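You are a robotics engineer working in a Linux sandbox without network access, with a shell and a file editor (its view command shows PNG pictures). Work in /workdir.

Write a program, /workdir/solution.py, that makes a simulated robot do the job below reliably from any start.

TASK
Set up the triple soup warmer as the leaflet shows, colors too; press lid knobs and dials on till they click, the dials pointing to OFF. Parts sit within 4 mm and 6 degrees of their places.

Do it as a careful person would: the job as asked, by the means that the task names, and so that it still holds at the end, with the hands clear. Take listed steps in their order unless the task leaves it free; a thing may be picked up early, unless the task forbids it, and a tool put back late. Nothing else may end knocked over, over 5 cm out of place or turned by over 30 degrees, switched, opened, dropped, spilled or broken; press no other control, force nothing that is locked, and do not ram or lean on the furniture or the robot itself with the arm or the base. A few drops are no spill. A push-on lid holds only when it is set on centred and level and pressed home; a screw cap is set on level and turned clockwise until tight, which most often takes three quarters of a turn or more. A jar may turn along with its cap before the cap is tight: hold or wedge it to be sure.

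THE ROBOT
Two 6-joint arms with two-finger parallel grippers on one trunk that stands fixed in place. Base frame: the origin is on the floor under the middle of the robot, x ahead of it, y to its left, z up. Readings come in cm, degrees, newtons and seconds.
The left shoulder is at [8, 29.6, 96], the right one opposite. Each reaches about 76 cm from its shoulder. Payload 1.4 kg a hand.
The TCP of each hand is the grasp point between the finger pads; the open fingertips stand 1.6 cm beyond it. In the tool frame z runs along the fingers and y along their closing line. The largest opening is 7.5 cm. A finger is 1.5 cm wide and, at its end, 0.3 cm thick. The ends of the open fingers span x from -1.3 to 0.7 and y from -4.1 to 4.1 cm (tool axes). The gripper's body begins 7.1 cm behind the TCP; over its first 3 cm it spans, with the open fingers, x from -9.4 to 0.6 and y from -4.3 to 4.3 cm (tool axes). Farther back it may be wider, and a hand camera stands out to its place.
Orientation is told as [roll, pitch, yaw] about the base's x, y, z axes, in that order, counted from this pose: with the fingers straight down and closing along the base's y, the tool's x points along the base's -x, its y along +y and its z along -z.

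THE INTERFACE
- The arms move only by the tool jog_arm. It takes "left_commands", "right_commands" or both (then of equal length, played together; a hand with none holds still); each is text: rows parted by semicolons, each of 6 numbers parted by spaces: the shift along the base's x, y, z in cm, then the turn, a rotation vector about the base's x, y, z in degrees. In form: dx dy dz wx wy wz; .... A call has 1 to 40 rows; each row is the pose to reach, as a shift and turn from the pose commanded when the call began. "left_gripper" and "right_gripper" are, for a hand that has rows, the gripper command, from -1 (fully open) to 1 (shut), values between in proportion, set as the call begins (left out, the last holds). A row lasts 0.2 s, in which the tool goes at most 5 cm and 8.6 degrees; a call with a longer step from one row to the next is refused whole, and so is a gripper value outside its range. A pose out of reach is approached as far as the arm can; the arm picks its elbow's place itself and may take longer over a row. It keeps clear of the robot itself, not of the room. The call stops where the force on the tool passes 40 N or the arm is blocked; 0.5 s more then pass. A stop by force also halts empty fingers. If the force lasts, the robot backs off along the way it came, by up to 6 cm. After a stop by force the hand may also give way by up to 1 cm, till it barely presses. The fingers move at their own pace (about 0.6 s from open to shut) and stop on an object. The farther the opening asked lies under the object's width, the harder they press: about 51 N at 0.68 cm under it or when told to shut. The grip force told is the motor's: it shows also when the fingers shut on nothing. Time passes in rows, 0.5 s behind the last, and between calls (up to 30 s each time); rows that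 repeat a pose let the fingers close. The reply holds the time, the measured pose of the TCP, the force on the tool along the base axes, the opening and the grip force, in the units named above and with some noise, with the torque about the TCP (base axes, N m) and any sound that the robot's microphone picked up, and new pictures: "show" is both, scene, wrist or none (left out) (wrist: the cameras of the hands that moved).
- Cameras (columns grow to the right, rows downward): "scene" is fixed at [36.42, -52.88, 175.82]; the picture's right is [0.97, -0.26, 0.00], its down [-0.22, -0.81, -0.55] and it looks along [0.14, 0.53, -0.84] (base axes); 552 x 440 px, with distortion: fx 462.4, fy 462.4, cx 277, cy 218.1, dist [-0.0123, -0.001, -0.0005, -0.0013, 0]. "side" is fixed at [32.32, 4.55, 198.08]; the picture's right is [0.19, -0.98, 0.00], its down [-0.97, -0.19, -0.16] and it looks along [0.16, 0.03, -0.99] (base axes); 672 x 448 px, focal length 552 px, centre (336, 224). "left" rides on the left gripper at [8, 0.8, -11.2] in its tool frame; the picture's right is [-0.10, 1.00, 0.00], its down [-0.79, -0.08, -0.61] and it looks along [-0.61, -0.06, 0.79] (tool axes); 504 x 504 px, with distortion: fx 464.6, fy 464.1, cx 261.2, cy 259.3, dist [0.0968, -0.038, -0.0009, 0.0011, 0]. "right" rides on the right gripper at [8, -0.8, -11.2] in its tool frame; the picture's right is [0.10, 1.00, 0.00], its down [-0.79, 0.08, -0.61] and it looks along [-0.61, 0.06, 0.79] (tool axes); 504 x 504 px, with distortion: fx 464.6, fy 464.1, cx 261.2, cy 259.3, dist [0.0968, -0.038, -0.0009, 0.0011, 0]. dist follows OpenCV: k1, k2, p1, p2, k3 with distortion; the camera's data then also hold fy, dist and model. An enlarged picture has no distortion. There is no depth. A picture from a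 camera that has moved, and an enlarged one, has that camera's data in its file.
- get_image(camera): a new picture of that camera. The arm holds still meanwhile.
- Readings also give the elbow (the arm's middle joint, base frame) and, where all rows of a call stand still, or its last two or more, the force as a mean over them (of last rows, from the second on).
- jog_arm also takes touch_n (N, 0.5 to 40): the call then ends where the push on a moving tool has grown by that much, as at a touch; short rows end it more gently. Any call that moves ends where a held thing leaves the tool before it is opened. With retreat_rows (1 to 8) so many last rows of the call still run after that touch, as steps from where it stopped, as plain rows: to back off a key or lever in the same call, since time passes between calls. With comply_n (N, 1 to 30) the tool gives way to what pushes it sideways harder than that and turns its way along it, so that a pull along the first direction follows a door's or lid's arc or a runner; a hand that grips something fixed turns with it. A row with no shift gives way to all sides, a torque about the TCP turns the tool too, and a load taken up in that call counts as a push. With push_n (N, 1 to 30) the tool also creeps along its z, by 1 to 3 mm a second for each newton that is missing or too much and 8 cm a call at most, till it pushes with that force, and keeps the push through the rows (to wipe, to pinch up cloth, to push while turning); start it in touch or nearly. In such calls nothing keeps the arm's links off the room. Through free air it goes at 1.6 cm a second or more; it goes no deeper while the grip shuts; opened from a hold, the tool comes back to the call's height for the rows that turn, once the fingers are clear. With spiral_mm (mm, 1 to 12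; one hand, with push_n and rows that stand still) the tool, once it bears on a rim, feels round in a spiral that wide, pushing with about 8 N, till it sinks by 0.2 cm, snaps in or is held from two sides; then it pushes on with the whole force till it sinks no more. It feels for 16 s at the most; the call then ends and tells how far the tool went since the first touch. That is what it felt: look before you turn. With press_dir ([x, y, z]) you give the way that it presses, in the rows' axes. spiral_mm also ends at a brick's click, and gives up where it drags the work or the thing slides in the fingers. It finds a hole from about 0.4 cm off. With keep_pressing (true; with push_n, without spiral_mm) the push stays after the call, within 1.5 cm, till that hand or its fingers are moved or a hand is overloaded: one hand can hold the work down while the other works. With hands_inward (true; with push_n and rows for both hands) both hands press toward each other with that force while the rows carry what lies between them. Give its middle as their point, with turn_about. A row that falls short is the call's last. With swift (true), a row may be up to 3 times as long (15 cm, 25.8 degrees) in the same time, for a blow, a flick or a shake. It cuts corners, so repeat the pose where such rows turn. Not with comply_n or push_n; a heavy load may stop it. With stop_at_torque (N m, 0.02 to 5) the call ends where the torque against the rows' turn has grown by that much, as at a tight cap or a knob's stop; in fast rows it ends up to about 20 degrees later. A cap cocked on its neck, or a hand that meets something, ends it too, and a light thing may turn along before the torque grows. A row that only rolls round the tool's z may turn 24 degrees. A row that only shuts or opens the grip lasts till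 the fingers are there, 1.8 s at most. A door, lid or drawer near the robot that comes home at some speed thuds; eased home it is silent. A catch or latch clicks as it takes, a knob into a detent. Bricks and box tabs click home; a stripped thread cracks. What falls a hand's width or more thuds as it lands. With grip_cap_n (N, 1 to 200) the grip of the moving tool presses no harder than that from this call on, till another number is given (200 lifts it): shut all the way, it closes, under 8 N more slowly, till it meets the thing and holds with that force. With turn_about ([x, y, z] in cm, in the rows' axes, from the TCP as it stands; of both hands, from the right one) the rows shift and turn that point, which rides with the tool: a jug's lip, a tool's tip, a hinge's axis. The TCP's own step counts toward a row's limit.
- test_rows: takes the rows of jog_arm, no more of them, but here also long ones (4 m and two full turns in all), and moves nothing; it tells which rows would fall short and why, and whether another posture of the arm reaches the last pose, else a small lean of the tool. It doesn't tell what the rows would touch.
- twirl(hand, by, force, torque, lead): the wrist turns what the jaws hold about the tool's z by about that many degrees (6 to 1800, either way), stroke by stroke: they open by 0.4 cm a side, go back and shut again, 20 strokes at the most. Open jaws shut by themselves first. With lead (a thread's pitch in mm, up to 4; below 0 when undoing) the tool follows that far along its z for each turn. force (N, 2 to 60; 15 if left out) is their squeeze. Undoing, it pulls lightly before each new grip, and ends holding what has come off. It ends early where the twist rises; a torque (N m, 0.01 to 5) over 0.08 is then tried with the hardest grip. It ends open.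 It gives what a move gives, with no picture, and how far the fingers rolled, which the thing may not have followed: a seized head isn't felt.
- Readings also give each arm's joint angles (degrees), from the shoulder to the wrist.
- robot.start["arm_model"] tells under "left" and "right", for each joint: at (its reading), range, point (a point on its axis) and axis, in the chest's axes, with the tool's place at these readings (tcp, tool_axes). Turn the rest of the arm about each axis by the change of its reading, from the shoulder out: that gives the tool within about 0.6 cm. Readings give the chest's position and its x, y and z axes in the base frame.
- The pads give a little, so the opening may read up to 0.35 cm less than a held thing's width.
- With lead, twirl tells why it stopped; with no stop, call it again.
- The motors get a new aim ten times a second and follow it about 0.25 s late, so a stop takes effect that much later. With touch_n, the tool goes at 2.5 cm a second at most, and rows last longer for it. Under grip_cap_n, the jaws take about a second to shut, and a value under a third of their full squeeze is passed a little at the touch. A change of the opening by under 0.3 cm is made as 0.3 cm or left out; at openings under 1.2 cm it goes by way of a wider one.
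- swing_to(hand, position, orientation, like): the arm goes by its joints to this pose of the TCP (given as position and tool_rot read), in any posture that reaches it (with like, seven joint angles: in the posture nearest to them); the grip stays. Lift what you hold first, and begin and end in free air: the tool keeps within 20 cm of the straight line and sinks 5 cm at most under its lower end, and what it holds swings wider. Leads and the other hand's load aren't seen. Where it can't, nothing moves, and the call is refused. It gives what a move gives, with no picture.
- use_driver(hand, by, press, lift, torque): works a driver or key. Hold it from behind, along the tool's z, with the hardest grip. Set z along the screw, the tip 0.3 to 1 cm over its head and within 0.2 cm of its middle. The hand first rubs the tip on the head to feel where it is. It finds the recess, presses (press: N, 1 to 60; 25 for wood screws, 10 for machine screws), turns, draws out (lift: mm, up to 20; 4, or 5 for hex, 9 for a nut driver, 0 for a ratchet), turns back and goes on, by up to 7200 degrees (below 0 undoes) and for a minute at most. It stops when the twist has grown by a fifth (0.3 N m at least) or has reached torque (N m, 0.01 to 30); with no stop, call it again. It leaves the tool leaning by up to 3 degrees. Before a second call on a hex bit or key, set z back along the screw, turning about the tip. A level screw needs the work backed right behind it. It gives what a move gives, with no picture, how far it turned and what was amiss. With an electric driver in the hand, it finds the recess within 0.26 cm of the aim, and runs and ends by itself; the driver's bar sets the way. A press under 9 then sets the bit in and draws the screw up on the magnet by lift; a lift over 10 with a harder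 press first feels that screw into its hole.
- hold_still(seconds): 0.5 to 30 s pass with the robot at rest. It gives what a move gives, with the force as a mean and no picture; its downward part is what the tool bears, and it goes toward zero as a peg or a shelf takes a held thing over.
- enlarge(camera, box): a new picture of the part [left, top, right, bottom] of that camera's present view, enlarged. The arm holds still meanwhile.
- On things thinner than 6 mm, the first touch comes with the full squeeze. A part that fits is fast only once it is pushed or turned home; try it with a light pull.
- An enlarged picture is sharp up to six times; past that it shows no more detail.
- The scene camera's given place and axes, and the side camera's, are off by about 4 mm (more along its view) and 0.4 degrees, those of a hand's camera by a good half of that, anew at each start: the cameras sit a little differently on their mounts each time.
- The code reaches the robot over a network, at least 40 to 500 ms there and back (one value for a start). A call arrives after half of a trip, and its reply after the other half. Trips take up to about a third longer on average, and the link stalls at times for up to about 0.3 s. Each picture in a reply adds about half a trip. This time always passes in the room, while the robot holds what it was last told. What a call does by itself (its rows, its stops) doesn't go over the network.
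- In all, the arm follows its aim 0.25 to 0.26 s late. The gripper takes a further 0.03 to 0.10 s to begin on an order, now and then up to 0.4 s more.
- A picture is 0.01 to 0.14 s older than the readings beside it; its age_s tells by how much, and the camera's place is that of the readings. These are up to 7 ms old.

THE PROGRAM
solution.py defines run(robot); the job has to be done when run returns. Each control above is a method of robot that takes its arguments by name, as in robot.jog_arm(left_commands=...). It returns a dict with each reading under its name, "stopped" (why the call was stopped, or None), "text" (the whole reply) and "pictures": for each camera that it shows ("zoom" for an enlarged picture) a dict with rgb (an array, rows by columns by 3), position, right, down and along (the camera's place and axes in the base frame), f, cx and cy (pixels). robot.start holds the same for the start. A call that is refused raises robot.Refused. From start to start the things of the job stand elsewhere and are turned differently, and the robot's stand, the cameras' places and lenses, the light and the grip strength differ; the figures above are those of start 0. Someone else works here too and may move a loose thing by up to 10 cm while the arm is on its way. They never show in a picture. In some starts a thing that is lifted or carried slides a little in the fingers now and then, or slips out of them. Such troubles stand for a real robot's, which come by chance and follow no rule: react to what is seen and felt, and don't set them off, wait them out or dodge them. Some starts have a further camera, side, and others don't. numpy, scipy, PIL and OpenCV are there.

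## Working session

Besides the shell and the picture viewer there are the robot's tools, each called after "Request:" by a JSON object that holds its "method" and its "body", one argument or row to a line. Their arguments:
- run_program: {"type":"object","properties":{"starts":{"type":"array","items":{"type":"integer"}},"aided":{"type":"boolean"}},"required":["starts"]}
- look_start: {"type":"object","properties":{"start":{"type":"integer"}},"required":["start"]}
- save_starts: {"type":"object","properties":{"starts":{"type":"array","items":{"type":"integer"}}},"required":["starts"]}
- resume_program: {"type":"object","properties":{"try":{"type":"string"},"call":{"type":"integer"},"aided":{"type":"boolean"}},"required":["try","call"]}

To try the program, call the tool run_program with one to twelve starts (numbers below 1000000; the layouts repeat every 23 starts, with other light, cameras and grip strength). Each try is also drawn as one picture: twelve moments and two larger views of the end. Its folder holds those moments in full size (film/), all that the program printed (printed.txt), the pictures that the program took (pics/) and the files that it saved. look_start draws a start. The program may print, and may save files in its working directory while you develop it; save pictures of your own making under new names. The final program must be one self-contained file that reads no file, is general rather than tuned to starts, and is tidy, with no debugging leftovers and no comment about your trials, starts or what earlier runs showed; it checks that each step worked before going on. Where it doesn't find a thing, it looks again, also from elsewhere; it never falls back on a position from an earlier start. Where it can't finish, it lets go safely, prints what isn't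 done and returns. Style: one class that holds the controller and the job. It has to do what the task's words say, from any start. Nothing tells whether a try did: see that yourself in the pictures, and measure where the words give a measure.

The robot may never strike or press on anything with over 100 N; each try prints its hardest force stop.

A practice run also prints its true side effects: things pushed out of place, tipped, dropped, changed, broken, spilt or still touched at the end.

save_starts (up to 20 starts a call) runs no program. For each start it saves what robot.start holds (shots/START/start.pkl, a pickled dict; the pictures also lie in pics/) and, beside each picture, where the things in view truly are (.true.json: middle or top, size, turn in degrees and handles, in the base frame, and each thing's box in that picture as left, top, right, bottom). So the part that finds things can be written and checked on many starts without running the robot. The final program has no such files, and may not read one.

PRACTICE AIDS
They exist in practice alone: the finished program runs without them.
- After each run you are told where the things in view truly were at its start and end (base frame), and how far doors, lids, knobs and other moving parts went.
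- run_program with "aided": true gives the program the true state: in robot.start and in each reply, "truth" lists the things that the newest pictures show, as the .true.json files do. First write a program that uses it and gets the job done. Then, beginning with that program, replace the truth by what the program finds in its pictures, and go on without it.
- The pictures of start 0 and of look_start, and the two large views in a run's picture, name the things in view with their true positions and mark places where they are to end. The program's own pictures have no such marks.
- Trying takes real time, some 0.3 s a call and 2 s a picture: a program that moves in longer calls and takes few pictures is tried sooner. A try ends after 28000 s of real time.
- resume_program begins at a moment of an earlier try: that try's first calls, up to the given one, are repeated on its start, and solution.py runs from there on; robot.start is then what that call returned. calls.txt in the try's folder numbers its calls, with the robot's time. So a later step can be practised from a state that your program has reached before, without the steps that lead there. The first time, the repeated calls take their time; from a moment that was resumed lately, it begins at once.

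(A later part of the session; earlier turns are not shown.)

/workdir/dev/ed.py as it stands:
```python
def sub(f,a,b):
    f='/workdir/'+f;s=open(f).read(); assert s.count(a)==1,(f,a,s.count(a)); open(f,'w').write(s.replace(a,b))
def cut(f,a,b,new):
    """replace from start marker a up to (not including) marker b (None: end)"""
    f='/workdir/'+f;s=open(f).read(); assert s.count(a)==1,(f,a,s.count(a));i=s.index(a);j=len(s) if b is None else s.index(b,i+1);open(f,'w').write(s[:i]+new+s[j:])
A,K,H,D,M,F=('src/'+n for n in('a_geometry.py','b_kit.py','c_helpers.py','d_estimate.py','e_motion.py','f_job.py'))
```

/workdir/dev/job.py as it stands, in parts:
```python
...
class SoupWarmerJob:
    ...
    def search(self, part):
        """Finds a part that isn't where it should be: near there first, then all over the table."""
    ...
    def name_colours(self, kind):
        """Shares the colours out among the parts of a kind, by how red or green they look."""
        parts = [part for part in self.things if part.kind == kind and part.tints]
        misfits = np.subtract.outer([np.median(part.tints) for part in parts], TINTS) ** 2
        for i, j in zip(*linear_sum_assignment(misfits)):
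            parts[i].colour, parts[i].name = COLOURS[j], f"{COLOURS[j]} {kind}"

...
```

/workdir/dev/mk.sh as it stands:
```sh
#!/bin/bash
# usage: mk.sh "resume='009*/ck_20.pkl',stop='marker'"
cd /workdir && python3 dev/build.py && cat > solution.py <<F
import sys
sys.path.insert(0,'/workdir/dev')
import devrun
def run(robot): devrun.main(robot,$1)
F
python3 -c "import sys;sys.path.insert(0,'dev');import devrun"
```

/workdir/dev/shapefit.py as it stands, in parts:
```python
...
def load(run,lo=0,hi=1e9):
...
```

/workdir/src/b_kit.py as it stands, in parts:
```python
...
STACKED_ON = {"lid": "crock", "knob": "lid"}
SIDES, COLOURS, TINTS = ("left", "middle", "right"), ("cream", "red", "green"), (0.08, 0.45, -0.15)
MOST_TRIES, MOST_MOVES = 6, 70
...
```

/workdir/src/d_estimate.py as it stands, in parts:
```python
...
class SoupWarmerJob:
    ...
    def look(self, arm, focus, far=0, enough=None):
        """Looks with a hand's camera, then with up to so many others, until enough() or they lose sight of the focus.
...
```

```bash
cd /workdir; python3 - <<'E'
import pickle,glob,sys,re
sys.path.insert(0,'/workdir/dev')
from job import *
np.set_printoptions(precision=2,suppress=True,linewidth=220)
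for d in sorted(glob.glob('/workdir/runs/02[35]*')):
    txt=open(d+'/log.txt').read();out=''
    for k in ('marker','crock'):
        m=re.search(r'(\d+) t\d+ CHECKPOINT '+k,txt)
        if not m: continue
        n,s=pickle.load(open(d+'/ck_%s.pkl'%m.group(1),'rb'))
        T=sorted((t.tints for t in s['things'] if t.kind==k and t.tints),key=np.median)
        out+=' | '+' '.join('%.2f(%d)'%(np.median(t),len(t)) for t in T)
        if np.diff([np.median(t) for t in T]).min()<0.075: out+='\n      '+str([np.array(t) for t in T])+'\n'
    print(d[-11:],out)
E
```

```text
023_start10  | -0.08(6) 0.05(3) 0.34(5) | -0.02(10) 0.06(17) 0.37(7)
023_start11  | -0.01(6) 0.06(2) 0.30(5)
      [array([-0.01,  0.  , -0.02, -0.05, -0.02, -0.01], dtype=float32), array([0.07, 0.05], dtype=float32), array([0.14, 0.41, 0.23, 0.49, 0.3 ], dtype=float32)]
 | -0.04(9) 0.04(16) 0.31(8)
023_start12  | -0.04(6) 0.06(4) 0.39(4) | -0.06(10) 0.04(11) 0.38(7)
023_start13  | -0.08(5) 0.02(2) 0.23(3) | -0.04(9) 0.03(9) 0.31(4)
      [array([-0.03, -0.12, -0.04, -0.15, -0.05, -0.05, -0.02, -0.  , -0.02], dtype=float32), array([0.01, 0.02, 0.03, 0.03, 0.03, 0.08, 0.03, 0.04, 0.04], dtype=float32), array([0.18, 0.42, 0.2 , 0.48], dtype=float32)]

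023_start16  | -0.09(7) 0.05(3) 0.27(6) | -0.09(7) 0.03(15) 0.22(8)
023_start17  | -0.06(6) 0.05(3) 0.40(2) | -0.03(13) 0.05(14) 0.35(7)
023_start18  | -0.06(6) 0.06(3) 0.37(6) | -0.04(64) 0.05(87) 0.22(38)
023_start19  | -0.11(6) 0.06(2) 0.46(5) | -0.04(12) 0.03(15) 0.25(7)
      [array([-0.01, -0.11, -0.02, -0.13, -0.05, -0.04, -0.04, -0.04, -0.02, -0.04, -0.02, -0.02], dtype=float32), array([-0.  ,  0.  , -0.01,  0.  ,  0.14,  0.07,  0.08,  0.07,  0.08,  0.03,  0.05,  0.02,  0.02,  0.06,  0.03], dtype=float32), array([0.25, 0.45, 0.29, 0.48, 0.21, 0.16, 0.2 ], dtype=float32)]

023_start20  | -0.07(6) 0.06(5) 0.32(6) | -0.08(7) 0.05(10) 0.39(7)
023_start21  | -0.05(6) 0.05(3) 0.32(6) | -0.07(9) 0.06(11) 0.43(6)
023_start22  | -0.06(7) 0.07(4) 0.42(7) | -0.02(10) 0.05(12) 0.45(4)
      [array([ 0.03, -0.1 , -0.  , -0.11,  0.04, -0.04, -0.03, -0.02,  0.  , -0.02], dtype=float32), array([0.03, 0.03, 0.08, 0.05, 0.13, 0.09, 0.08, 0.05, 0.06, 0.05, 0.05, 0.05], dtype=float32), array([0.4 , 0.46, 0.44, 0.49], dtype=float32)]

/023_start4  | -0.11(5) 0.08(3) 0.32(3) | -0.01(9) 0.05(15) 0.22(5)
      [array([-0.03, -0.1 , -0.06, -0.13,  0.02,  0.03,  0.02,  0.02, -0.01], dtype=float32), array([0.03, 0.04, 0.04, 0.05, 0.07, 0.06, 0.05, 0.06, 0.06, 0.05, 0.05, 0.05, 0.05, 0.07, 0.06], dtype=float32), array([0.18, 0.45, 0.17, 0.48, 0.22], dtype=float32)]

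025_start23  | -0.04(5) 0.07(5) 0.37(6) | -0.08(10) 0.07(20) 0.49(4)
025_start24  | -0.03(7) 0.06(2) 0.30(5) | -0.04(10) 0.07(17) 0.45(5)
025_start25  | -0.09(5) 0.05(3) 0.27(5) | -0.02(8) 0.04(17) 0.38(4)
      [array([-0.03, -0.11, -0.03, -0.14, -0.01, -0.01,  0.03, -0.02], dtype=float32), array([0.  , 0.04, 0.02, 0.04, 0.04, 0.03, 0.07, 0.05, 0.05, 0.04, 0.04, 0.06, 0.04, 0.04, 0.04, 0.05, 0.04], dtype=float32), array([0.26, 0.45, 0.31, 0.48], dtype=float32)]

025_start26  | -0.08(6) 0.05(2) 0.37(5) | -0.09(6) 0.06(15) 0.36(8)
025_start27  | -0.08(6) 0.07(2) 0.33(4) | -0.04(10) 0.06(14) 0.37(5)
025_start28  | -0.06(7) 0.04(3) 0.34(6) | -0.05(10) 0.04(13) 0.48(4)
025_start37  | -0.05(6) 0.05(3) 0.32(4) | -0.06(8) 0.05(14) 0.43(7)
025_start38  | -0.03(5) 0.07(4) 0.23(4) | -0.04(7) 0.05(18) 0.27(4)
025_start39  | -0.04(5) 0.04(1) 0.38(6) | -0.01(7) 0.05(13) 0.17(9)
      [array([-0.01, -0.07, -0.02, -0.11,  0.01,  0.03,  0.04], dtype=float32), array([0.01, 0.04, 0.03, 0.05, 0.08, 0.06, 0.08, 0.04, 0.04, 0.04, 0.05, 0.08, 0.06], dtype=float32), array([0.24, 0.45, 0.29, 0.5 , 0.17, 0.17, 0.16, 0.14, 0.15], dtype=float32)]

025_start40  | -0.05(7) 0.05(4) 0.29(4) | -0.07(8) 0.06(14) 0.38(5)
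025_start41  | -0.03(7) 0.08(3) 0.41(8) | -0.02(10) 0.06(12) 0.35(4)
025_start44  | -0.09(6) 0.02(4) 0.26(4) | -0.09(9) 0.02(11) 0.42(6)
```

```bash
cd /workdir/dev && python3 - <<'E'
from ed import *
sub(F,'''        """Shares the colours out among the parts of a kind, by how red or green they look."""''','''        """Shares the colours out among the parts of a kind; as glare pales them, their strongest tints count."""''')
sub(F,'misfits = np.subtract.outer([np.median(part.tints) for part in parts], TINTS) ** 2','misfits = [(np.percentile(part.tints, (50, 90, 10)) - TINTS) ** 2 for part in parts]')
sub(K,'(0.08, 0.45, -0.15)','(0.05, 0.42, -0.11)')
E
cd ..; awk 'length>120{print FILENAME":"FNR": "length}' src/*.py; dev/mk.sh "limit=1900"
```

```text
src/b_kit.py:140: 130
src/c_helpers.py:95: 124
src/c_helpers.py:169: 126
src/c_helpers.py:198: 124
src/c_helpers.py:221: 124
src/d_estimate.py:231: 121
src/e_motion.py:46: 128
src/e_motion.py:77: 128
src/e_motion.py:132: 125
src/e_motion.py:154: 122
src/e_motion.py:165: 121
src/f_job.py:6: 121
src/f_job.py:245: 125
src/f_job.py:257: 128
src/f_job.py:259: 123
```

Request:
{"method": "run_program", "body": {
  "starts": [58,59,60,61,62,63,64,65,66,67,68,69]
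}}

```text
start 58: the program ran to its end; ended at 988 s after 499 calls; force stops 0; side effects: none; picture: runs/027_start58/film.png
truly, at the start (base frame, cm): warmer base middle [64.5, 18.2, 77.6], turned -93.0 degrees; small cream crock middle [62.0, 53.6, 78.4], turned -93.0 degrees; small crock lid middle [63.7, -13.2, 76.8], turned -90.0 degrees; lid rest middle [45.0, 35.4, 78.9], turned -88.0 degrees; potato soup marker middle [46.0, 0.4, 76.7], turned -88.0 degrees; small red crock middle [48.3, 67.9, 78.4], turned -93.0 degrees; small crock lid middle [49.3, -26.8, 76.8], turned -90.0 degrees; lid rest middle [45.2, 28.4, 78.9], turned -88.0 degrees; chili soup marker middle [45.6, 14.4, 76.7], turned -88.0 degrees; small green crock middle [62.7, 67.2, 78.4], turned -93.0 degrees; small crock lid middle [63.7, -26.8, 76.8], turned -90.0 degrees; lid rest middle [45.4, 21.4, 78.9], turned -88.0 degrees; pea soup marker middle [45.8, 7.4, 76.7], turned -88.0 degrees; steel spoon cup middle [47.6, 54.3, 78.8], turned -93.0 degrees; black lid knob middle [52.0, -9.0, 76.0], turned -90.0 degrees; white heat dial middle [46.0, -9.0, 75.7], turned -65.0 degrees
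truly, at the end (base frame, cm): warmer base middle [64.5, 18.2, 77.6], turned -93.0 degrees; small cream crock middle [65.3, 31.8, 79.2], turned -117.0 degrees; small crock lid middle [64.8, 18.3, 84.1], turned -46.0 degrees; lid rest middle [72.0, 17.8, 83.1], turned -92.0 degrees; potato soup marker middle [56.1, 35.2, 79.5], turned -92.0 degrees; small red crock middle [64.9, 18.3, 79.2], turned -142.0 degrees; small crock lid middle [65.4, 31.7, 84.1], turned -45.0 degrees; lid rest middle [72.6, 31.3, 83.1], turned -93.0 degrees; chili soup marker middle [55.5, 21.8, 79.5], turned -92.0 degrees; small green crock middle [64.2, 4.5, 79.2], turned -138.0 degrees; small crock lid middle [64.1, 4.4, 84.1], turned -76.0 degrees; lid rest middle [71.3, 4.4, 83.1], turned -93.0 degrees; pea soup marker middle [54.8, 8.3, 79.5], turned -93.0 degrees; steel spoon cup middle [73.6, 11.0, 80.5], turned -125.0 degrees; black lid knob middle [65.4, 31.7, 86.2], turned -46.0 degrees; white heat dial middle [55.3, 15.2, 78.5], turned -93.0 degrees
['The warmer is set up.']

start 59: the program ran to its end; ended at 1054 s after 556 calls; force stops 0; side effects: none; picture: runs/027_start59/film.png
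truly, at the start (base frame, cm): warmer base middle [64.3, 18.0, 77.6], turned -90.0 degrees; small cream crock middle [63.7, 54.3, 78.4], turned -81.0 degrees; small crock lid middle [64.1, -13.1, 76.8], turned -92.0 degrees; lid rest middle [46.7, 35.5, 78.9], turned -93.0 degrees; potato soup marker middle [45.0, 0.6, 76.7], turned -93.0 degrees; small red crock middle [47.4, 65.6, 78.4], turned -81.0 degrees; small crock lid middle [49.2, -26.2, 76.8], turned -92.0 degrees; lid rest middle [46.4, 28.5, 78.9], turned -93.0 degrees; chili soup marker middle [45.7, 14.5, 76.7], turned -93.0 degrees; small green crock middle [61.7, 67.7, 78.4], turned -81.0 degrees; small crock lid middle [63.6, -26.7, 76.8], turned -92.0 degrees; lid rest middle [46.0, 21.5, 78.9], turned -93.0 degrees; pea soup marker middle [45.3, 7.5, 76.7], turned -93.0 degrees; steel spoon cup middle [49.4, 52.1, 78.8], turned -81.0 degrees; black lid knob middle [52.5, -8.5, 76.0], turned -92.0 degrees; white heat dial middle [46.6, -8.3, 75.7], turned -67.0 degrees
truly, at the end (base frame, cm): warmer base middle [64.3, 18.0, 77.6], turned -90.0 degrees; small cream crock middle [64.6, 31.5, 79.2], turned -111.0 degrees; small crock lid middle [64.8, 18.2, 84.1], turned -44.0 degrees; lid rest middle [71.8, 31.5, 83.1], turned -90.0 degrees; potato soup marker middle [55.1, 34.7, 79.5], turned -90.0 degrees; small red crock middle [64.6, 18.1, 79.2], turned -130.0 degrees; small crock lid middle [64.7, 31.4, 84.1], turned -29.0 degrees; lid rest middle [71.8, 4.5, 83.1], turned -90.0 degrees; chili soup marker middle [55.1, 21.1, 79.5], turned -89.0 degrees; small green crock middle [64.4, 4.5, 79.2], turned -126.0 degrees; small crock lid middle [64.5, 4.6, 84.1], turned -93.0 degrees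; lid rest middle [71.7, 17.9, 83.1], turned -90.0 degrees; pea soup marker middle [55.1, 7.7, 79.5], turned -89.0 degrees; steel spoon cup middle [73.7, 11.2, 80.5], turned -113.0 degrees; black lid knob middle [64.7, 31.4, 86.2], turned -50.0 degrees; white heat dial middle [55.2, 14.6, 78.5], turned -91.0 degrees
['the cup slipped out of the fingers', 'the cup slipped out of the fingers', 'The warmer is set up.']

start 60: the program ran to its end; ended at 903 s after 460 calls; force stops 0; side effects: none; picture: runs/027_start60/film.png
truly, at the start (base frame, cm): warmer base middle [64.3, 18.0, 77.6], turned -90.0 degrees; small cream crock middle [65.4, 50.6, 78.4], turned -91.0 degrees; small crock lid middle [63.7, -13.2, 76.8], turned -90.0 degrees; lid rest middle [44.7, 34.2, 78.9], turned -88.0 degrees; potato soup marker middle [45.9, -0.8, 76.7], turned -88.0 degrees; small red crock middle [51.3, 64.5, 78.4], turned -91.0 degrees; small crock lid middle [49.3, -26.8, 76.8], turned -90.0 degrees; lid rest middle [45.0, 27.2, 78.9], turned -88.0 degrees; chili soup marker middle [45.5, 13.2, 76.7], turned -88.0 degrees; small green crock middle [65.7, 64.2, 78.4], turned -91.0 degrees; small crock lid middle [63.7, -26.8, 76.8], turned -90.0 degrees; lid rest middle [45.2, 20.2, 78.9], turned -88.0 degrees; pea soup marker middle [45.7, 6.2, 76.7], turned -88.0 degrees; steel spoon cup middle [51.0, 50.9, 78.8], turned -91.0 degrees; black lid knob middle [52.0, -9.0, 76.0], turned -90.0 degrees; white heat dial middle [46.0, -9.0, 75.7], turned -65.0 degrees
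truly, at the end (base frame, cm): warmer base middle [64.3, 18.0, 77.6], turned -90.0 degrees; small cream crock middle [64.5, 31.4, 79.2], turned -115.0 degrees; small crock lid middle [64.6, 31.4, 84.1], turned -33.0 degrees; lid rest middle [71.7, 17.9, 83.1], turned -90.0 degrees; potato soup marker middle [55.1, 34.6, 79.5], turned -90.0 degrees; small red crock middle [64.4, 18.1, 79.2], turned -137.0 degrees; small crock lid middle [64.4, 18.0, 84.1], turned -59.0 degrees; lid rest middle [71.7, 31.5, 83.1], turned -90.0 degrees; chili soup marker middle [55.1, 21.2, 79.5], turned -90.0 degrees; small green crock middle [64.6, 4.3, 79.2], turned -136.0 degrees; small crock lid middle [64.6, 4.4, 84.1], turned -89.0 degrees; lid rest middle [71.7, 4.5, 83.1], turned -90.0 degrees; pea soup marker middle [55.1, 7.7, 79.5], turned -90.0 degrees; steel spoon cup middle [73.6, 11.2, 80.5], turned -130.0 degrees; black lid knob middle [64.6, 31.4, 86.2], turned -49.0 degrees; white heat dial middle [55.2, 14.6, 78.5], turned -91.0 degrees
['The warmer is set up.']

start 61: the program ran to its end; ended at 951 s after 502 calls; force stops 0; side effects: none; picture: runs/027_start61/film.png
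truly, at the start (base frame, cm): warmer base middle [64.3, 18.0, 77.6], turned -90.0 degrees; small cream crock middle [63.8, 50.0, 78.4], turned -89.0 degrees; small crock lid middle [63.7, -13.2, 76.8], turned -90.0 degrees; lid rest middle [46.4, 36.5, 78.9], turned -91.0 degrees; potato soup marker middle [45.8, 1.5, 76.7], turned -91.0 degrees; small red crock middle [49.2, 63.4, 78.4], turned -89.0 degrees; small crock lid middle [49.3, -26.8, 76.8], turned -90.0 degrees; lid rest middle [46.3, 29.5, 78.9], turned -91.0 degrees; chili soup marker middle [46.0, 15.5, 76.7], turned -91.0 degrees; small green crock middle [63.6, 63.6, 78.4], turned -89.0 degrees; small crock lid middle [63.7, -26.8, 76.8], turned -90.0 degrees; lid rest middle [46.2, 22.5, 78.9], turned -91.0 degrees; pea soup marker middle [45.9, 8.5, 76.7], turned -91.0 degrees; steel spoon cup middle [49.4, 49.8, 78.8], turned -89.0 degrees; black lid knob middle [52.0, -9.0, 76.0], turned -90.0 degrees; white heat dial middle [46.0, -9.0, 75.7], turned -65.0 degrees
truly, at the end (base frame, cm): warmer base middle [64.3, 18.0, 77.6], turned -90.0 degrees; small cream crock middle [64.8, 31.4, 79.2], turned -114.0 degrees; small crock lid middle [64.6, 18.1, 84.1], turned -43.0 degrees; lid rest middle [71.7, 31.5, 83.1], turned -89.0 degrees; potato soup marker middle [55.1, 34.7, 79.5], turned -90.0 degrees; small red crock middle [64.6, 18.2, 79.2], turned -129.0 degrees; small crock lid middle [64.7, 31.3, 84.1], turned -50.0 degrees; lid rest middle [71.8, 4.5, 83.1], turned -90.0 degrees; chili soup marker middle [55.1, 21.2, 79.5], turned -90.0 degrees; small green crock middle [64.7, 4.4, 79.2], turned -133.0 degrees; small crock lid middle [64.7, 4.4, 84.1], turned -90.0 degrees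; lid rest middle [71.7, 18.0, 83.1], turned -90.0 degrees; pea soup marker middle [55.1, 7.7, 79.5], turned -90.0 degrees; steel spoon cup middle [73.6, 11.3, 80.5], turned -114.0 degrees; black lid knob middle [64.7, 31.3, 86.2], turned -52.0 degrees; white heat dial middle [55.2, 14.6, 78.5], turned -91.0 degrees
["the knob isn't where it was", 'The warmer is set up.']

start 62: the program ran to its end; ended at 1024 s after 478 calls; force stops 0; side effects: none; picture: runs/027_start62/film.png
truly, at the start (base frame, cm): warmer base middle [64.4, 18.3, 77.6], turned -87.0 degrees; small cream crock middle [67.4, 52.5, 78.4], turned -91.0 degrees; small crock lid middle [64.8, -13.0, 76.8], turned -90.0 degrees; lid rest middle [46.1, 34.2, 78.9], turned -91.0 degrees; potato soup marker middle [45.6, -0.8, 76.7], turned -91.0 degrees; small red crock middle [53.3, 66.4, 78.4], turned -91.0 degrees; small crock lid middle [50.3, -26.5, 76.8], turned -90.0 degrees; lid rest middle [46.0, 27.2, 78.9], turned -91.0 degrees; chili soup marker middle [45.8, 13.2, 76.7], turned -91.0 degrees; small green crock middle [67.7, 66.1, 78.4], turned -91.0 degrees; small crock lid middle [64.7, -26.6, 76.8], turned -90.0 degrees; lid rest middle [45.9, 20.2, 78.9], turned -91.0 degrees; pea soup marker middle [45.7, 6.2, 76.7], turned -91.0 degrees; steel spoon cup middle [53.0, 52.8, 78.8], turned -91.0 degrees; black lid knob middle [53.1, -8.7, 76.0], turned -90.0 degrees; white heat dial middle [47.1, -8.6, 75.7], turned -65.0 degrees
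truly, at the end (base frame, cm): warmer base middle [64.3, 18.3, 77.6], turned -87.0 degrees; small cream crock middle [64.1, 32.0, 79.2], turned -114.0 degrees; small crock lid middle [64.8, 18.3, 84.1], turned -40.0 degrees; lid rest middle [71.2, 32.1, 83.1], turned -87.0 degrees; potato soup marker middle [54.4, 34.5, 79.5], turned -87.0 degrees; small red crock middle [64.8, 18.4, 79.2], turned -143.0 degrees; small crock lid middle [64.1, 31.9, 84.1], turned -49.0 degrees; lid rest middle [72.5, 5.1, 83.1], turned -87.0 degrees; chili soup marker middle [55.0, 21.1, 79.5], turned -87.0 degrees; small green crock middle [65.3, 4.6, 79.2], turned -131.0 degrees; small crock lid middle [65.3, 4.7, 84.1], turned -87.0 degrees; lid rest middle [71.8, 18.6, 83.1], turned -87.0 degrees; pea soup marker middle [55.6, 7.6, 79.5], turned -88.0 degrees; steel spoon cup middle [73.9, 12.0, 80.5], turned -120.0 degrees; black lid knob middle [64.1, 31.9, 86.2], turned -48.0 degrees; white heat dial middle [55.4, 14.5, 78.5], turned -88.0 degrees
['The warmer is set up.']

start 63: the program ran to its end; ended at 973 s after 487 calls; force stops 0; side effects: none; picture: runs/027_start63/film.png
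truly, at the start (base frame, cm): warmer base middle [64.3, 18.0, 77.6], turned -90.0 degrees; small cream crock middle [64.2, 54.1, 78.4], turned -89.0 degrees; small crock lid middle [63.7, -13.2, 76.8], turned -90.0 degrees; lid rest middle [44.1, 37.8, 78.9], turned -88.0 degrees; potato soup marker middle [45.4, 2.8, 76.7], turned -88.0 degrees; small red crock middle [49.6, 67.4, 78.4], turned -89.0 degrees; small crock lid middle [49.3, -26.8, 76.8], turned -90.0 degrees; lid rest middle [44.3, 30.8, 78.9], turned -88.0 degrees; chili soup marker middle [44.9, 16.8, 76.7], turned -88.0 degrees; small green crock middle [64.0, 67.7, 78.4], turned -89.0 degrees; small crock lid middle [63.7, -26.8, 76.8], turned -90.0 degrees; lid rest middle [44.6, 23.8, 78.9], turned -88.0 degrees; pea soup marker middle [45.1, 9.8, 76.7], turned -88.0 degrees; steel spoon cup middle [49.8, 53.8, 78.8], turned -89.0 degrees; black lid knob middle [52.0, -9.0, 76.0], turned -90.0 degrees; white heat dial middle [46.0, -9.0, 75.7], turned -65.0 degrees
truly, at the end (base frame, cm): warmer base middle [64.3, 18.0, 77.6], turned -90.0 degrees; small cream crock middle [64.6, 31.4, 79.2], turned -116.0 degrees; small crock lid middle [64.4, 18.1, 84.1], turned -41.0 degrees; lid rest middle [71.7, 31.5, 83.1], turned -90.0 degrees; potato soup marker middle [55.1, 34.7, 79.5], turned -90.0 degrees; small red crock middle [64.4, 18.1, 79.2], turned -145.0 degrees; small crock lid middle [64.7, 31.4, 84.1], turned -39.0 degrees; lid rest middle [71.7, 4.5, 83.1], turned -90.0 degrees; chili soup marker middle [55.1, 21.2, 79.5], turned -90.0 degrees; small green crock middle [64.8, 4.3, 79.2], turned -143.0 degrees; small crock lid middle [64.7, 4.4, 84.1], turned -82.0 degrees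; lid rest middle [71.8, 17.9, 83.1], turned -90.0 degrees; pea soup marker middle [55.1, 7.8, 79.5], turned -90.0 degrees; steel spoon cup middle [73.7, 11.3, 80.5], turned -122.0 degrees; black lid knob middle [64.7, 31.4, 86.2], turned -48.0 degrees; white heat dial middle [55.2, 28.1, 78.5], turned -91.0 degrees
['The warmer is set up.']

start 64: the program ran to its end; ended at 1198 s after 517 calls; force stops 0; side effects: none; picture: runs/027_start64/film.png
truly, at the start (base frame, cm): warmer base middle [64.3, 18.0, 77.6], turned -90.0 degrees; small cream crock middle [62.8, 53.0, 78.4], turned -90.0 degrees; small crock lid middle [63.7, -13.2, 76.8], turned -90.0 degrees; lid rest middle [46.0, 34.9, 78.9], turned -90.0 degrees; potato soup marker middle [45.9, -0.1, 76.7], turned -90.0 degrees; small red crock middle [48.4, 66.6, 78.4], turned -90.0 degrees; small crock lid middle [49.3, -26.8, 76.8], turned -90.0 degrees; lid rest middle [46.0, 27.9, 78.9], turned -90.0 degrees; chili soup marker middle [45.9, 13.9, 76.7], turned -90.0 degrees; small green crock middle [62.8, 66.6, 78.4], turned -90.0 degrees; small crock lid middle [63.7, -26.8, 76.8], turned -90.0 degrees; lid rest middle [46.0, 20.9, 78.9], turned -90.0 degrees; pea soup marker middle [45.9, 6.9, 76.7], turned -90.0 degrees; steel spoon cup middle [48.4, 53.0, 78.8], turned -90.0 degrees; black lid knob middle [52.0, -9.0, 76.0], turned -90.0 degrees; white heat dial middle [46.0, -9.0, 75.7], turned -65.0 degrees
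truly, at the end (base frame, cm): warmer base middle [64.3, 18.0, 77.6], turned -90.0 degrees; small cream crock middle [64.5, 31.3, 79.2], turned -108.0 degrees; small crock lid middle [64.6, 17.9, 84.1], turned -48.0 degrees; lid rest middle [71.8, 17.9, 83.1], turned -90.0 degrees; potato soup marker middle [55.1, 34.7, 79.5], turned -90.0 degrees; small red crock middle [64.5, 17.9, 79.2], turned -145.0 degrees; small crock lid middle [64.5, 31.5, 84.1], turned -17.0 degrees; lid rest middle [71.8, 31.5, 83.1], turned -90.0 degrees; chili soup marker middle [55.0, 21.2, 79.5], turned -90.0 degrees; small green crock middle [64.6, 4.5, 79.2], turned -133.0 degrees; small crock lid middle [64.6, 4.5, 84.1], turned -75.0 degrees; lid rest middle [71.7, 4.5, 83.1], turned -90.0 degrees; pea soup marker middle [55.1, 7.7, 79.5], turned -90.0 degrees; steel spoon cup middle [73.6, 11.2, 80.5], turned -122.0 degrees; black lid knob middle [64.5, 31.5, 86.2], turned -49.0 degrees; white heat dial middle [55.2, 14.6, 78.5], turned -92.0 degrees
['The warmer is set up.']

start 65: the program ran to its end; ended at 1007 s after 487 calls; force stops 0; side effects: none; picture: runs/027_start65/film.png
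truly, at the start (base frame, cm): warmer base middle [64.3, 18.0, 77.6], turned -90.0 degrees; small cream crock middle [63.2, 52.6, 78.4], turned -92.0 degrees; small crock lid middle [64.0, -13.7, 76.8], turned -94.0 degrees; lid rest middle [45.0, 35.7, 78.9], turned -90.0 degrees; potato soup marker middle [45.2, 0.7, 76.7], turned -90.0 degrees; small red crock middle [49.4, 66.8, 78.4], turned -92.0 degrees; small crock lid middle [48.6, -26.2, 76.8], turned -94.0 degrees; lid rest middle [45.0, 28.7, 78.9], turned -90.0 degrees; chili soup marker middle [45.1, 14.7, 76.7], turned -90.0 degrees; small green crock middle [63.8, 66.2, 78.4], turned -92.0 degrees; small crock lid middle [63.0, -27.3, 76.8], turned -94.0 degrees; lid rest middle [45.1, 21.7, 78.9], turned -90.0 degrees; pea soup marker middle [45.2, 7.7, 76.7], turned -90.0 degrees; steel spoon cup middle [48.8, 53.2, 78.8], turned -92.0 degrees; black lid knob middle [52.7, -8.7, 76.0], turned -94.0 degrees; white heat dial middle [46.7, -8.2, 75.7], turned -69.0 degrees
truly, at the end (base frame, cm): warmer base middle [64.3, 18.0, 77.6], turned -90.0 degrees; small cream crock middle [64.4, 31.6, 79.2], turned -115.0 degrees; small crock lid middle [64.4, 31.6, 84.1], turned -27.0 degrees; lid rest middle [71.8, 31.5, 83.1], turned -90.0 degrees; potato soup marker middle [55.1, 34.7, 79.5], turned -90.0 degrees; small red crock middle [64.7, 18.1, 79.2], turned -140.0 degrees; small crock lid middle [64.6, 18.0, 84.1], turned -59.0 degrees; lid rest middle [71.8, 4.5, 83.1], turned -90.0 degrees; chili soup marker middle [55.1, 21.2, 79.5], turned -90.0 degrees; small green crock middle [64.6, 4.3, 79.2], turned -136.0 degrees; small crock lid middle [64.7, 4.3, 84.1], turned -73.0 degrees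; lid rest middle [71.7, 17.9, 83.1], turned -90.0 degrees; pea soup marker middle [55.1, 7.6, 79.5], turned -90.0 degrees; steel spoon cup middle [73.6, 11.2, 80.5], turned -122.0 degrees; black lid knob middle [64.4, 31.6, 86.2], turned -43.0 degrees; white heat dial middle [55.2, 28.1, 78.5], turned -90.0 degrees
['The warmer is set up.']

start 66: the program ran to its end; ended at 899 s after 467 calls; force stops 0; side effects: none; picture: runs/027_start66/film.png
truly, at the start (base frame, cm): warmer base middle [64.3, 18.3, 77.6], turned -93.0 degrees; small cream crock middle [62.9, 51.5, 78.4], turned -96.0 degrees; small crock lid middle [63.7, -13.2, 76.8], turned -90.0 degrees; lid rest middle [45.5, 33.9, 78.9], turned -90.0 degrees; potato soup marker middle [45.6, -1.1, 76.7], turned -90.0 degrees; small red crock middle [50.0, 66.4, 78.4], turned -96.0 degrees; small crock lid middle [49.3, -26.8, 76.8], turned -90.0 degrees; lid rest middle [45.5, 26.9, 78.9], turned -90.0 degrees; chili soup marker middle [45.5, 12.9, 76.7], turned -90.0 degrees; small green crock middle [64.3, 65.0, 78.4], turned -96.0 degrees; small crock lid middle [63.7, -26.8, 76.8], turned -90.0 degrees; lid rest middle [45.5, 19.9, 78.9], turned -90.0 degrees; pea soup marker middle [45.5, 5.9, 76.7], turned -90.0 degrees; steel spoon cup middle [48.6, 52.9, 78.8], turned -96.0 degrees; black lid knob middle [52.0, -9.0, 76.0], turned -90.0 degrees; white heat dial middle [46.0, -9.0, 75.7], turned -65.0 degrees
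truly, at the end (base frame, cm): warmer base middle [64.3, 18.3, 77.6], turned -93.0 degrees; small cream crock middle [65.2, 31.7, 79.2], turned -121.0 degrees; small crock lid middle [64.6, 18.4, 84.1], turned -47.0 degrees; lid rest middle [72.5, 31.3, 83.1], turned -93.0 degrees; potato soup marker middle [56.0, 35.4, 79.5], turned -93.0 degrees; small red crock middle [64.6, 18.4, 79.2], turned -152.0 degrees; small crock lid middle [65.3, 31.8, 84.1], turned -44.0 degrees; lid rest middle [71.0, 4.3, 83.1], turned -93.0 degrees; chili soup marker middle [55.3, 22.0, 79.5], turned -92.0 degrees; small green crock middle [63.9, 4.6, 79.2], turned -136.0 degrees; small crock lid middle [64.0, 4.5, 84.1], turned -81.0 degrees; lid rest middle [71.7, 17.9, 83.1], turned -93.0 degrees; pea soup marker middle [54.5, 8.5, 79.5], turned -93.0 degrees; steel spoon cup middle [73.4, 11.0, 80.5], turned -126.0 degrees; black lid knob middle [65.3, 31.8, 86.2], turned -44.0 degrees; white heat dial middle [55.7, 28.8, 78.5], turned -94.0 degrees
['The warmer is set up.']

start 67: the program ran to its end; ended at 1130 s after 513 calls; force stops 0; side effects: none; picture: runs/027_start67/film.png
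truly, at the start (base frame, cm): warmer base middle [64.2, 16.8, 77.6], turned -90.0 degrees; small cream crock middle [68.8, 53.2, 78.4], turned -77.0 degrees; small crock lid middle [63.7, -13.2, 76.8], turned -90.0 degrees; lid rest middle [44.4, 35.3, 78.9], turned -88.0 degrees; potato soup marker middle [45.7, 0.4, 76.7], turned -88.0 degrees; small red crock middle [51.7, 63.2, 78.4], turned -77.0 degrees; small crock lid middle [49.3, -26.8, 76.8], turned -90.0 degrees; lid rest middle [44.6, 28.3, 78.9], turned -88.0 degrees; chili soup marker middle [45.2, 14.3, 76.7], turned -88.0 degrees; small green crock middle [65.7, 66.4, 78.4], turned -77.0 degrees; small crock lid middle [63.7, -26.8, 76.8], turned -90.0 degrees; lid rest middle [44.9, 21.3, 78.9], turned -88.0 degrees; pea soup marker middle [45.4, 7.4, 76.7], turned -88.0 degrees; steel spoon cup middle [54.7, 49.9, 78.8], turned -77.0 degrees; black lid knob middle [52.0, -9.0, 76.0], turned -90.0 degrees; white heat dial middle [46.0, -9.0, 75.7], turned -65.0 degrees
truly, at the end (base frame, cm): warmer base middle [64.2, 16.8, 77.6], turned -90.0 degrees; small cream crock middle [64.5, 30.4, 79.2], turned -100.0 degrees; small crock lid middle [64.5, 16.7, 84.1], turned -47.0 degrees; lid rest middle [71.6, 16.8, 83.1], turned -90.0 degrees; potato soup marker middle [54.9, 33.5, 79.5], turned -90.0 degrees; small red crock middle [64.5, 16.6, 79.2], turned -127.0 degrees; small crock lid middle [64.4, 30.4, 84.1], turned -42.0 degrees; lid rest middle [71.6, 30.4, 83.1], turned -89.0 degrees; chili soup marker middle [54.9, 20.1, 79.5], turned -90.0 degrees; small green crock middle [64.7, 3.2, 79.2], turned -126.0 degrees; small crock lid middle [64.6, 3.3, 84.1], turned -83.0 degrees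; lid rest middle [71.7, 3.3, 83.1], turned -90.0 degrees; pea soup marker middle [55.0, 6.5, 79.5], turned -91.0 degrees; steel spoon cup middle [73.5, 10.1, 80.5], turned -103.0 degrees; black lid knob middle [64.4, 30.4, 86.2], turned -32.0 degrees; white heat dial middle [55.1, 26.9, 78.5], turned -90.0 degrees
['the grip on the lid failed', 'The warmer is set up.']

start 68: the program ran to its end; ended at 1007 s after 504 calls; force stops 0; side effects: none; picture: runs/027_start68/film.png
truly, at the start (base frame, cm): warmer base middle [64.7, 17.3, 77.6], turned -90.0 degrees; small cream crock middle [64.9, 51.0, 78.4], turned -83.0 degrees; small crock lid middle [64.9, -13.2, 76.8], turned -91.0 degrees; lid rest middle [45.3, 36.2, 78.9], turned -88.0 degrees; potato soup marker middle [46.3, 1.2, 76.7], turned -88.0 degrees; small red crock middle [49.0, 62.8, 78.4], turned -83.0 degrees; small crock lid middle [50.4, -26.7, 76.8], turned -91.0 degrees; lid rest middle [45.5, 29.2, 78.9], turned -88.0 degrees; chili soup marker middle [45.9, 15.2, 76.7], turned -88.0 degrees; small green crock middle [63.3, 64.5, 78.4], turned -83.0 degrees; small crock lid middle [64.8, -26.8, 76.8], turned -91.0 degrees; lid rest middle [45.7, 22.2, 78.9], turned -88.0 degrees; pea soup marker middle [46.1, 8.2, 76.7], turned -88.0 degrees; steel spoon cup middle [50.6, 49.3, 78.8], turned -83.0 degrees; black lid knob middle [53.3, -8.9, 76.0], turned -91.0 degrees; white heat dial middle [47.3, -8.9, 75.7], turned -66.0 degrees
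truly, at the end (base frame, cm): warmer base middle [64.7, 17.3, 77.6], turned -90.0 degrees; small cream crock middle [64.7, 30.9, 79.2], turned -107.0 degrees; small crock lid middle [64.9, 17.2, 84.1], turned -46.0 degrees; lid rest middle [72.1, 30.9, 83.1], turned -90.0 degrees; potato soup marker middle [55.4, 33.9, 79.5], turned -90.0 degrees; small red crock middle [64.8, 17.3, 79.2], turned -140.0 degrees; small crock lid middle [64.8, 30.9, 84.1], turned -50.0 degrees; lid rest middle [72.2, 3.9, 83.1], turned -89.0 degrees; chili soup marker middle [55.4, 20.4, 79.5], turned -90.0 degrees; small green crock middle [65.0, 3.9, 79.2], turned -133.0 degrees; small crock lid middle [65.0, 3.9, 84.1], turned -89.0 degrees; lid rest middle [72.1, 17.5, 83.1], turned -90.0 degrees; pea soup marker middle [55.6, 7.0, 79.5], turned -90.0 degrees; steel spoon cup middle [74.2, 10.7, 80.5], turned -113.0 degrees; black lid knob middle [64.8, 30.9, 86.2], turned -51.0 degrees; white heat dial middle [55.5, 27.4, 78.5], turned -91.0 degrees
['The warmer is set up.']

start 69: the program ran to its end; ended at 1149 s after 468 calls; force stops 0; side effects: none; picture: runs/027_start69/film.png
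truly, at the start (base frame, cm): warmer base middle [64.3, 18.0, 77.6], turned -90.0 degrees; small cream crock middle [63.9, 49.6, 78.4], turned -88.0 degrees; small crock lid middle [63.7, -13.2, 76.8], turned -90.0 degrees; lid rest middle [46.1, 35.9, 78.9], turned -88.0 degrees; potato soup marker middle [47.0, 0.9, 76.7], turned -88.0 degrees; small red crock middle [49.2, 62.8, 78.4], turned -88.0 degrees; small crock lid middle [49.3, -26.8, 76.8], turned -90.0 degrees; lid rest middle [46.3, 28.9, 78.9], turned -88.0 degrees; chili soup marker middle [46.7, 14.9, 76.7], turned -88.0 degrees; small green crock middle [63.6, 63.2, 78.4], turned -88.0 degrees; small crock lid middle [63.7, -26.8, 76.8], turned -90.0 degrees; lid rest middle [46.5, 21.9, 78.9], turned -88.0 degrees; pea soup marker middle [46.8, 7.9, 76.7], turned -88.0 degrees; steel spoon cup middle [49.5, 49.2, 78.8], turned -88.0 degrees; black lid knob middle [52.0, -9.0, 76.0], turned -90.0 degrees; white heat dial middle [46.0, -9.0, 75.7], turned -65.0 degrees
truly, at the end (base frame, cm): warmer base middle [64.3, 18.0, 77.6], turned -90.0 degrees; small cream crock middle [64.8, 31.6, 79.2], turned -116.0 degrees; small crock lid middle [64.8, 31.5, 84.1], turned -35.0 degrees; lid rest middle [71.8, 31.5, 83.1], turned -90.0 degrees; potato soup marker middle [55.1, 34.6, 79.5], turned -90.0 degrees; small red crock middle [64.8, 18.1, 79.2], turned -131.0 degrees; small crock lid middle [64.8, 18.1, 84.1], turned -60.0 degrees; lid rest middle [71.7, 4.4, 83.1], turned -90.0 degrees; chili soup marker middle [55.1, 21.2, 79.5], turned -90.0 degrees; small green crock middle [64.4, 4.5, 79.2], turned -126.0 degrees; small crock lid middle [64.4, 4.6, 84.1], turned -74.0 degrees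; lid rest middle [71.8, 17.9, 83.1], turned -90.0 degrees; pea soup marker middle [55.1, 7.6, 79.5], turned -90.0 degrees; steel spoon cup middle [73.6, 11.1, 80.5], turned -122.0 degrees; black lid knob middle [64.8, 31.5, 86.2], turned -42.0 degrees; white heat dial middle [55.2, 14.6, 78.5], turned -90.0 degrees
['The warmer is set up.']
```

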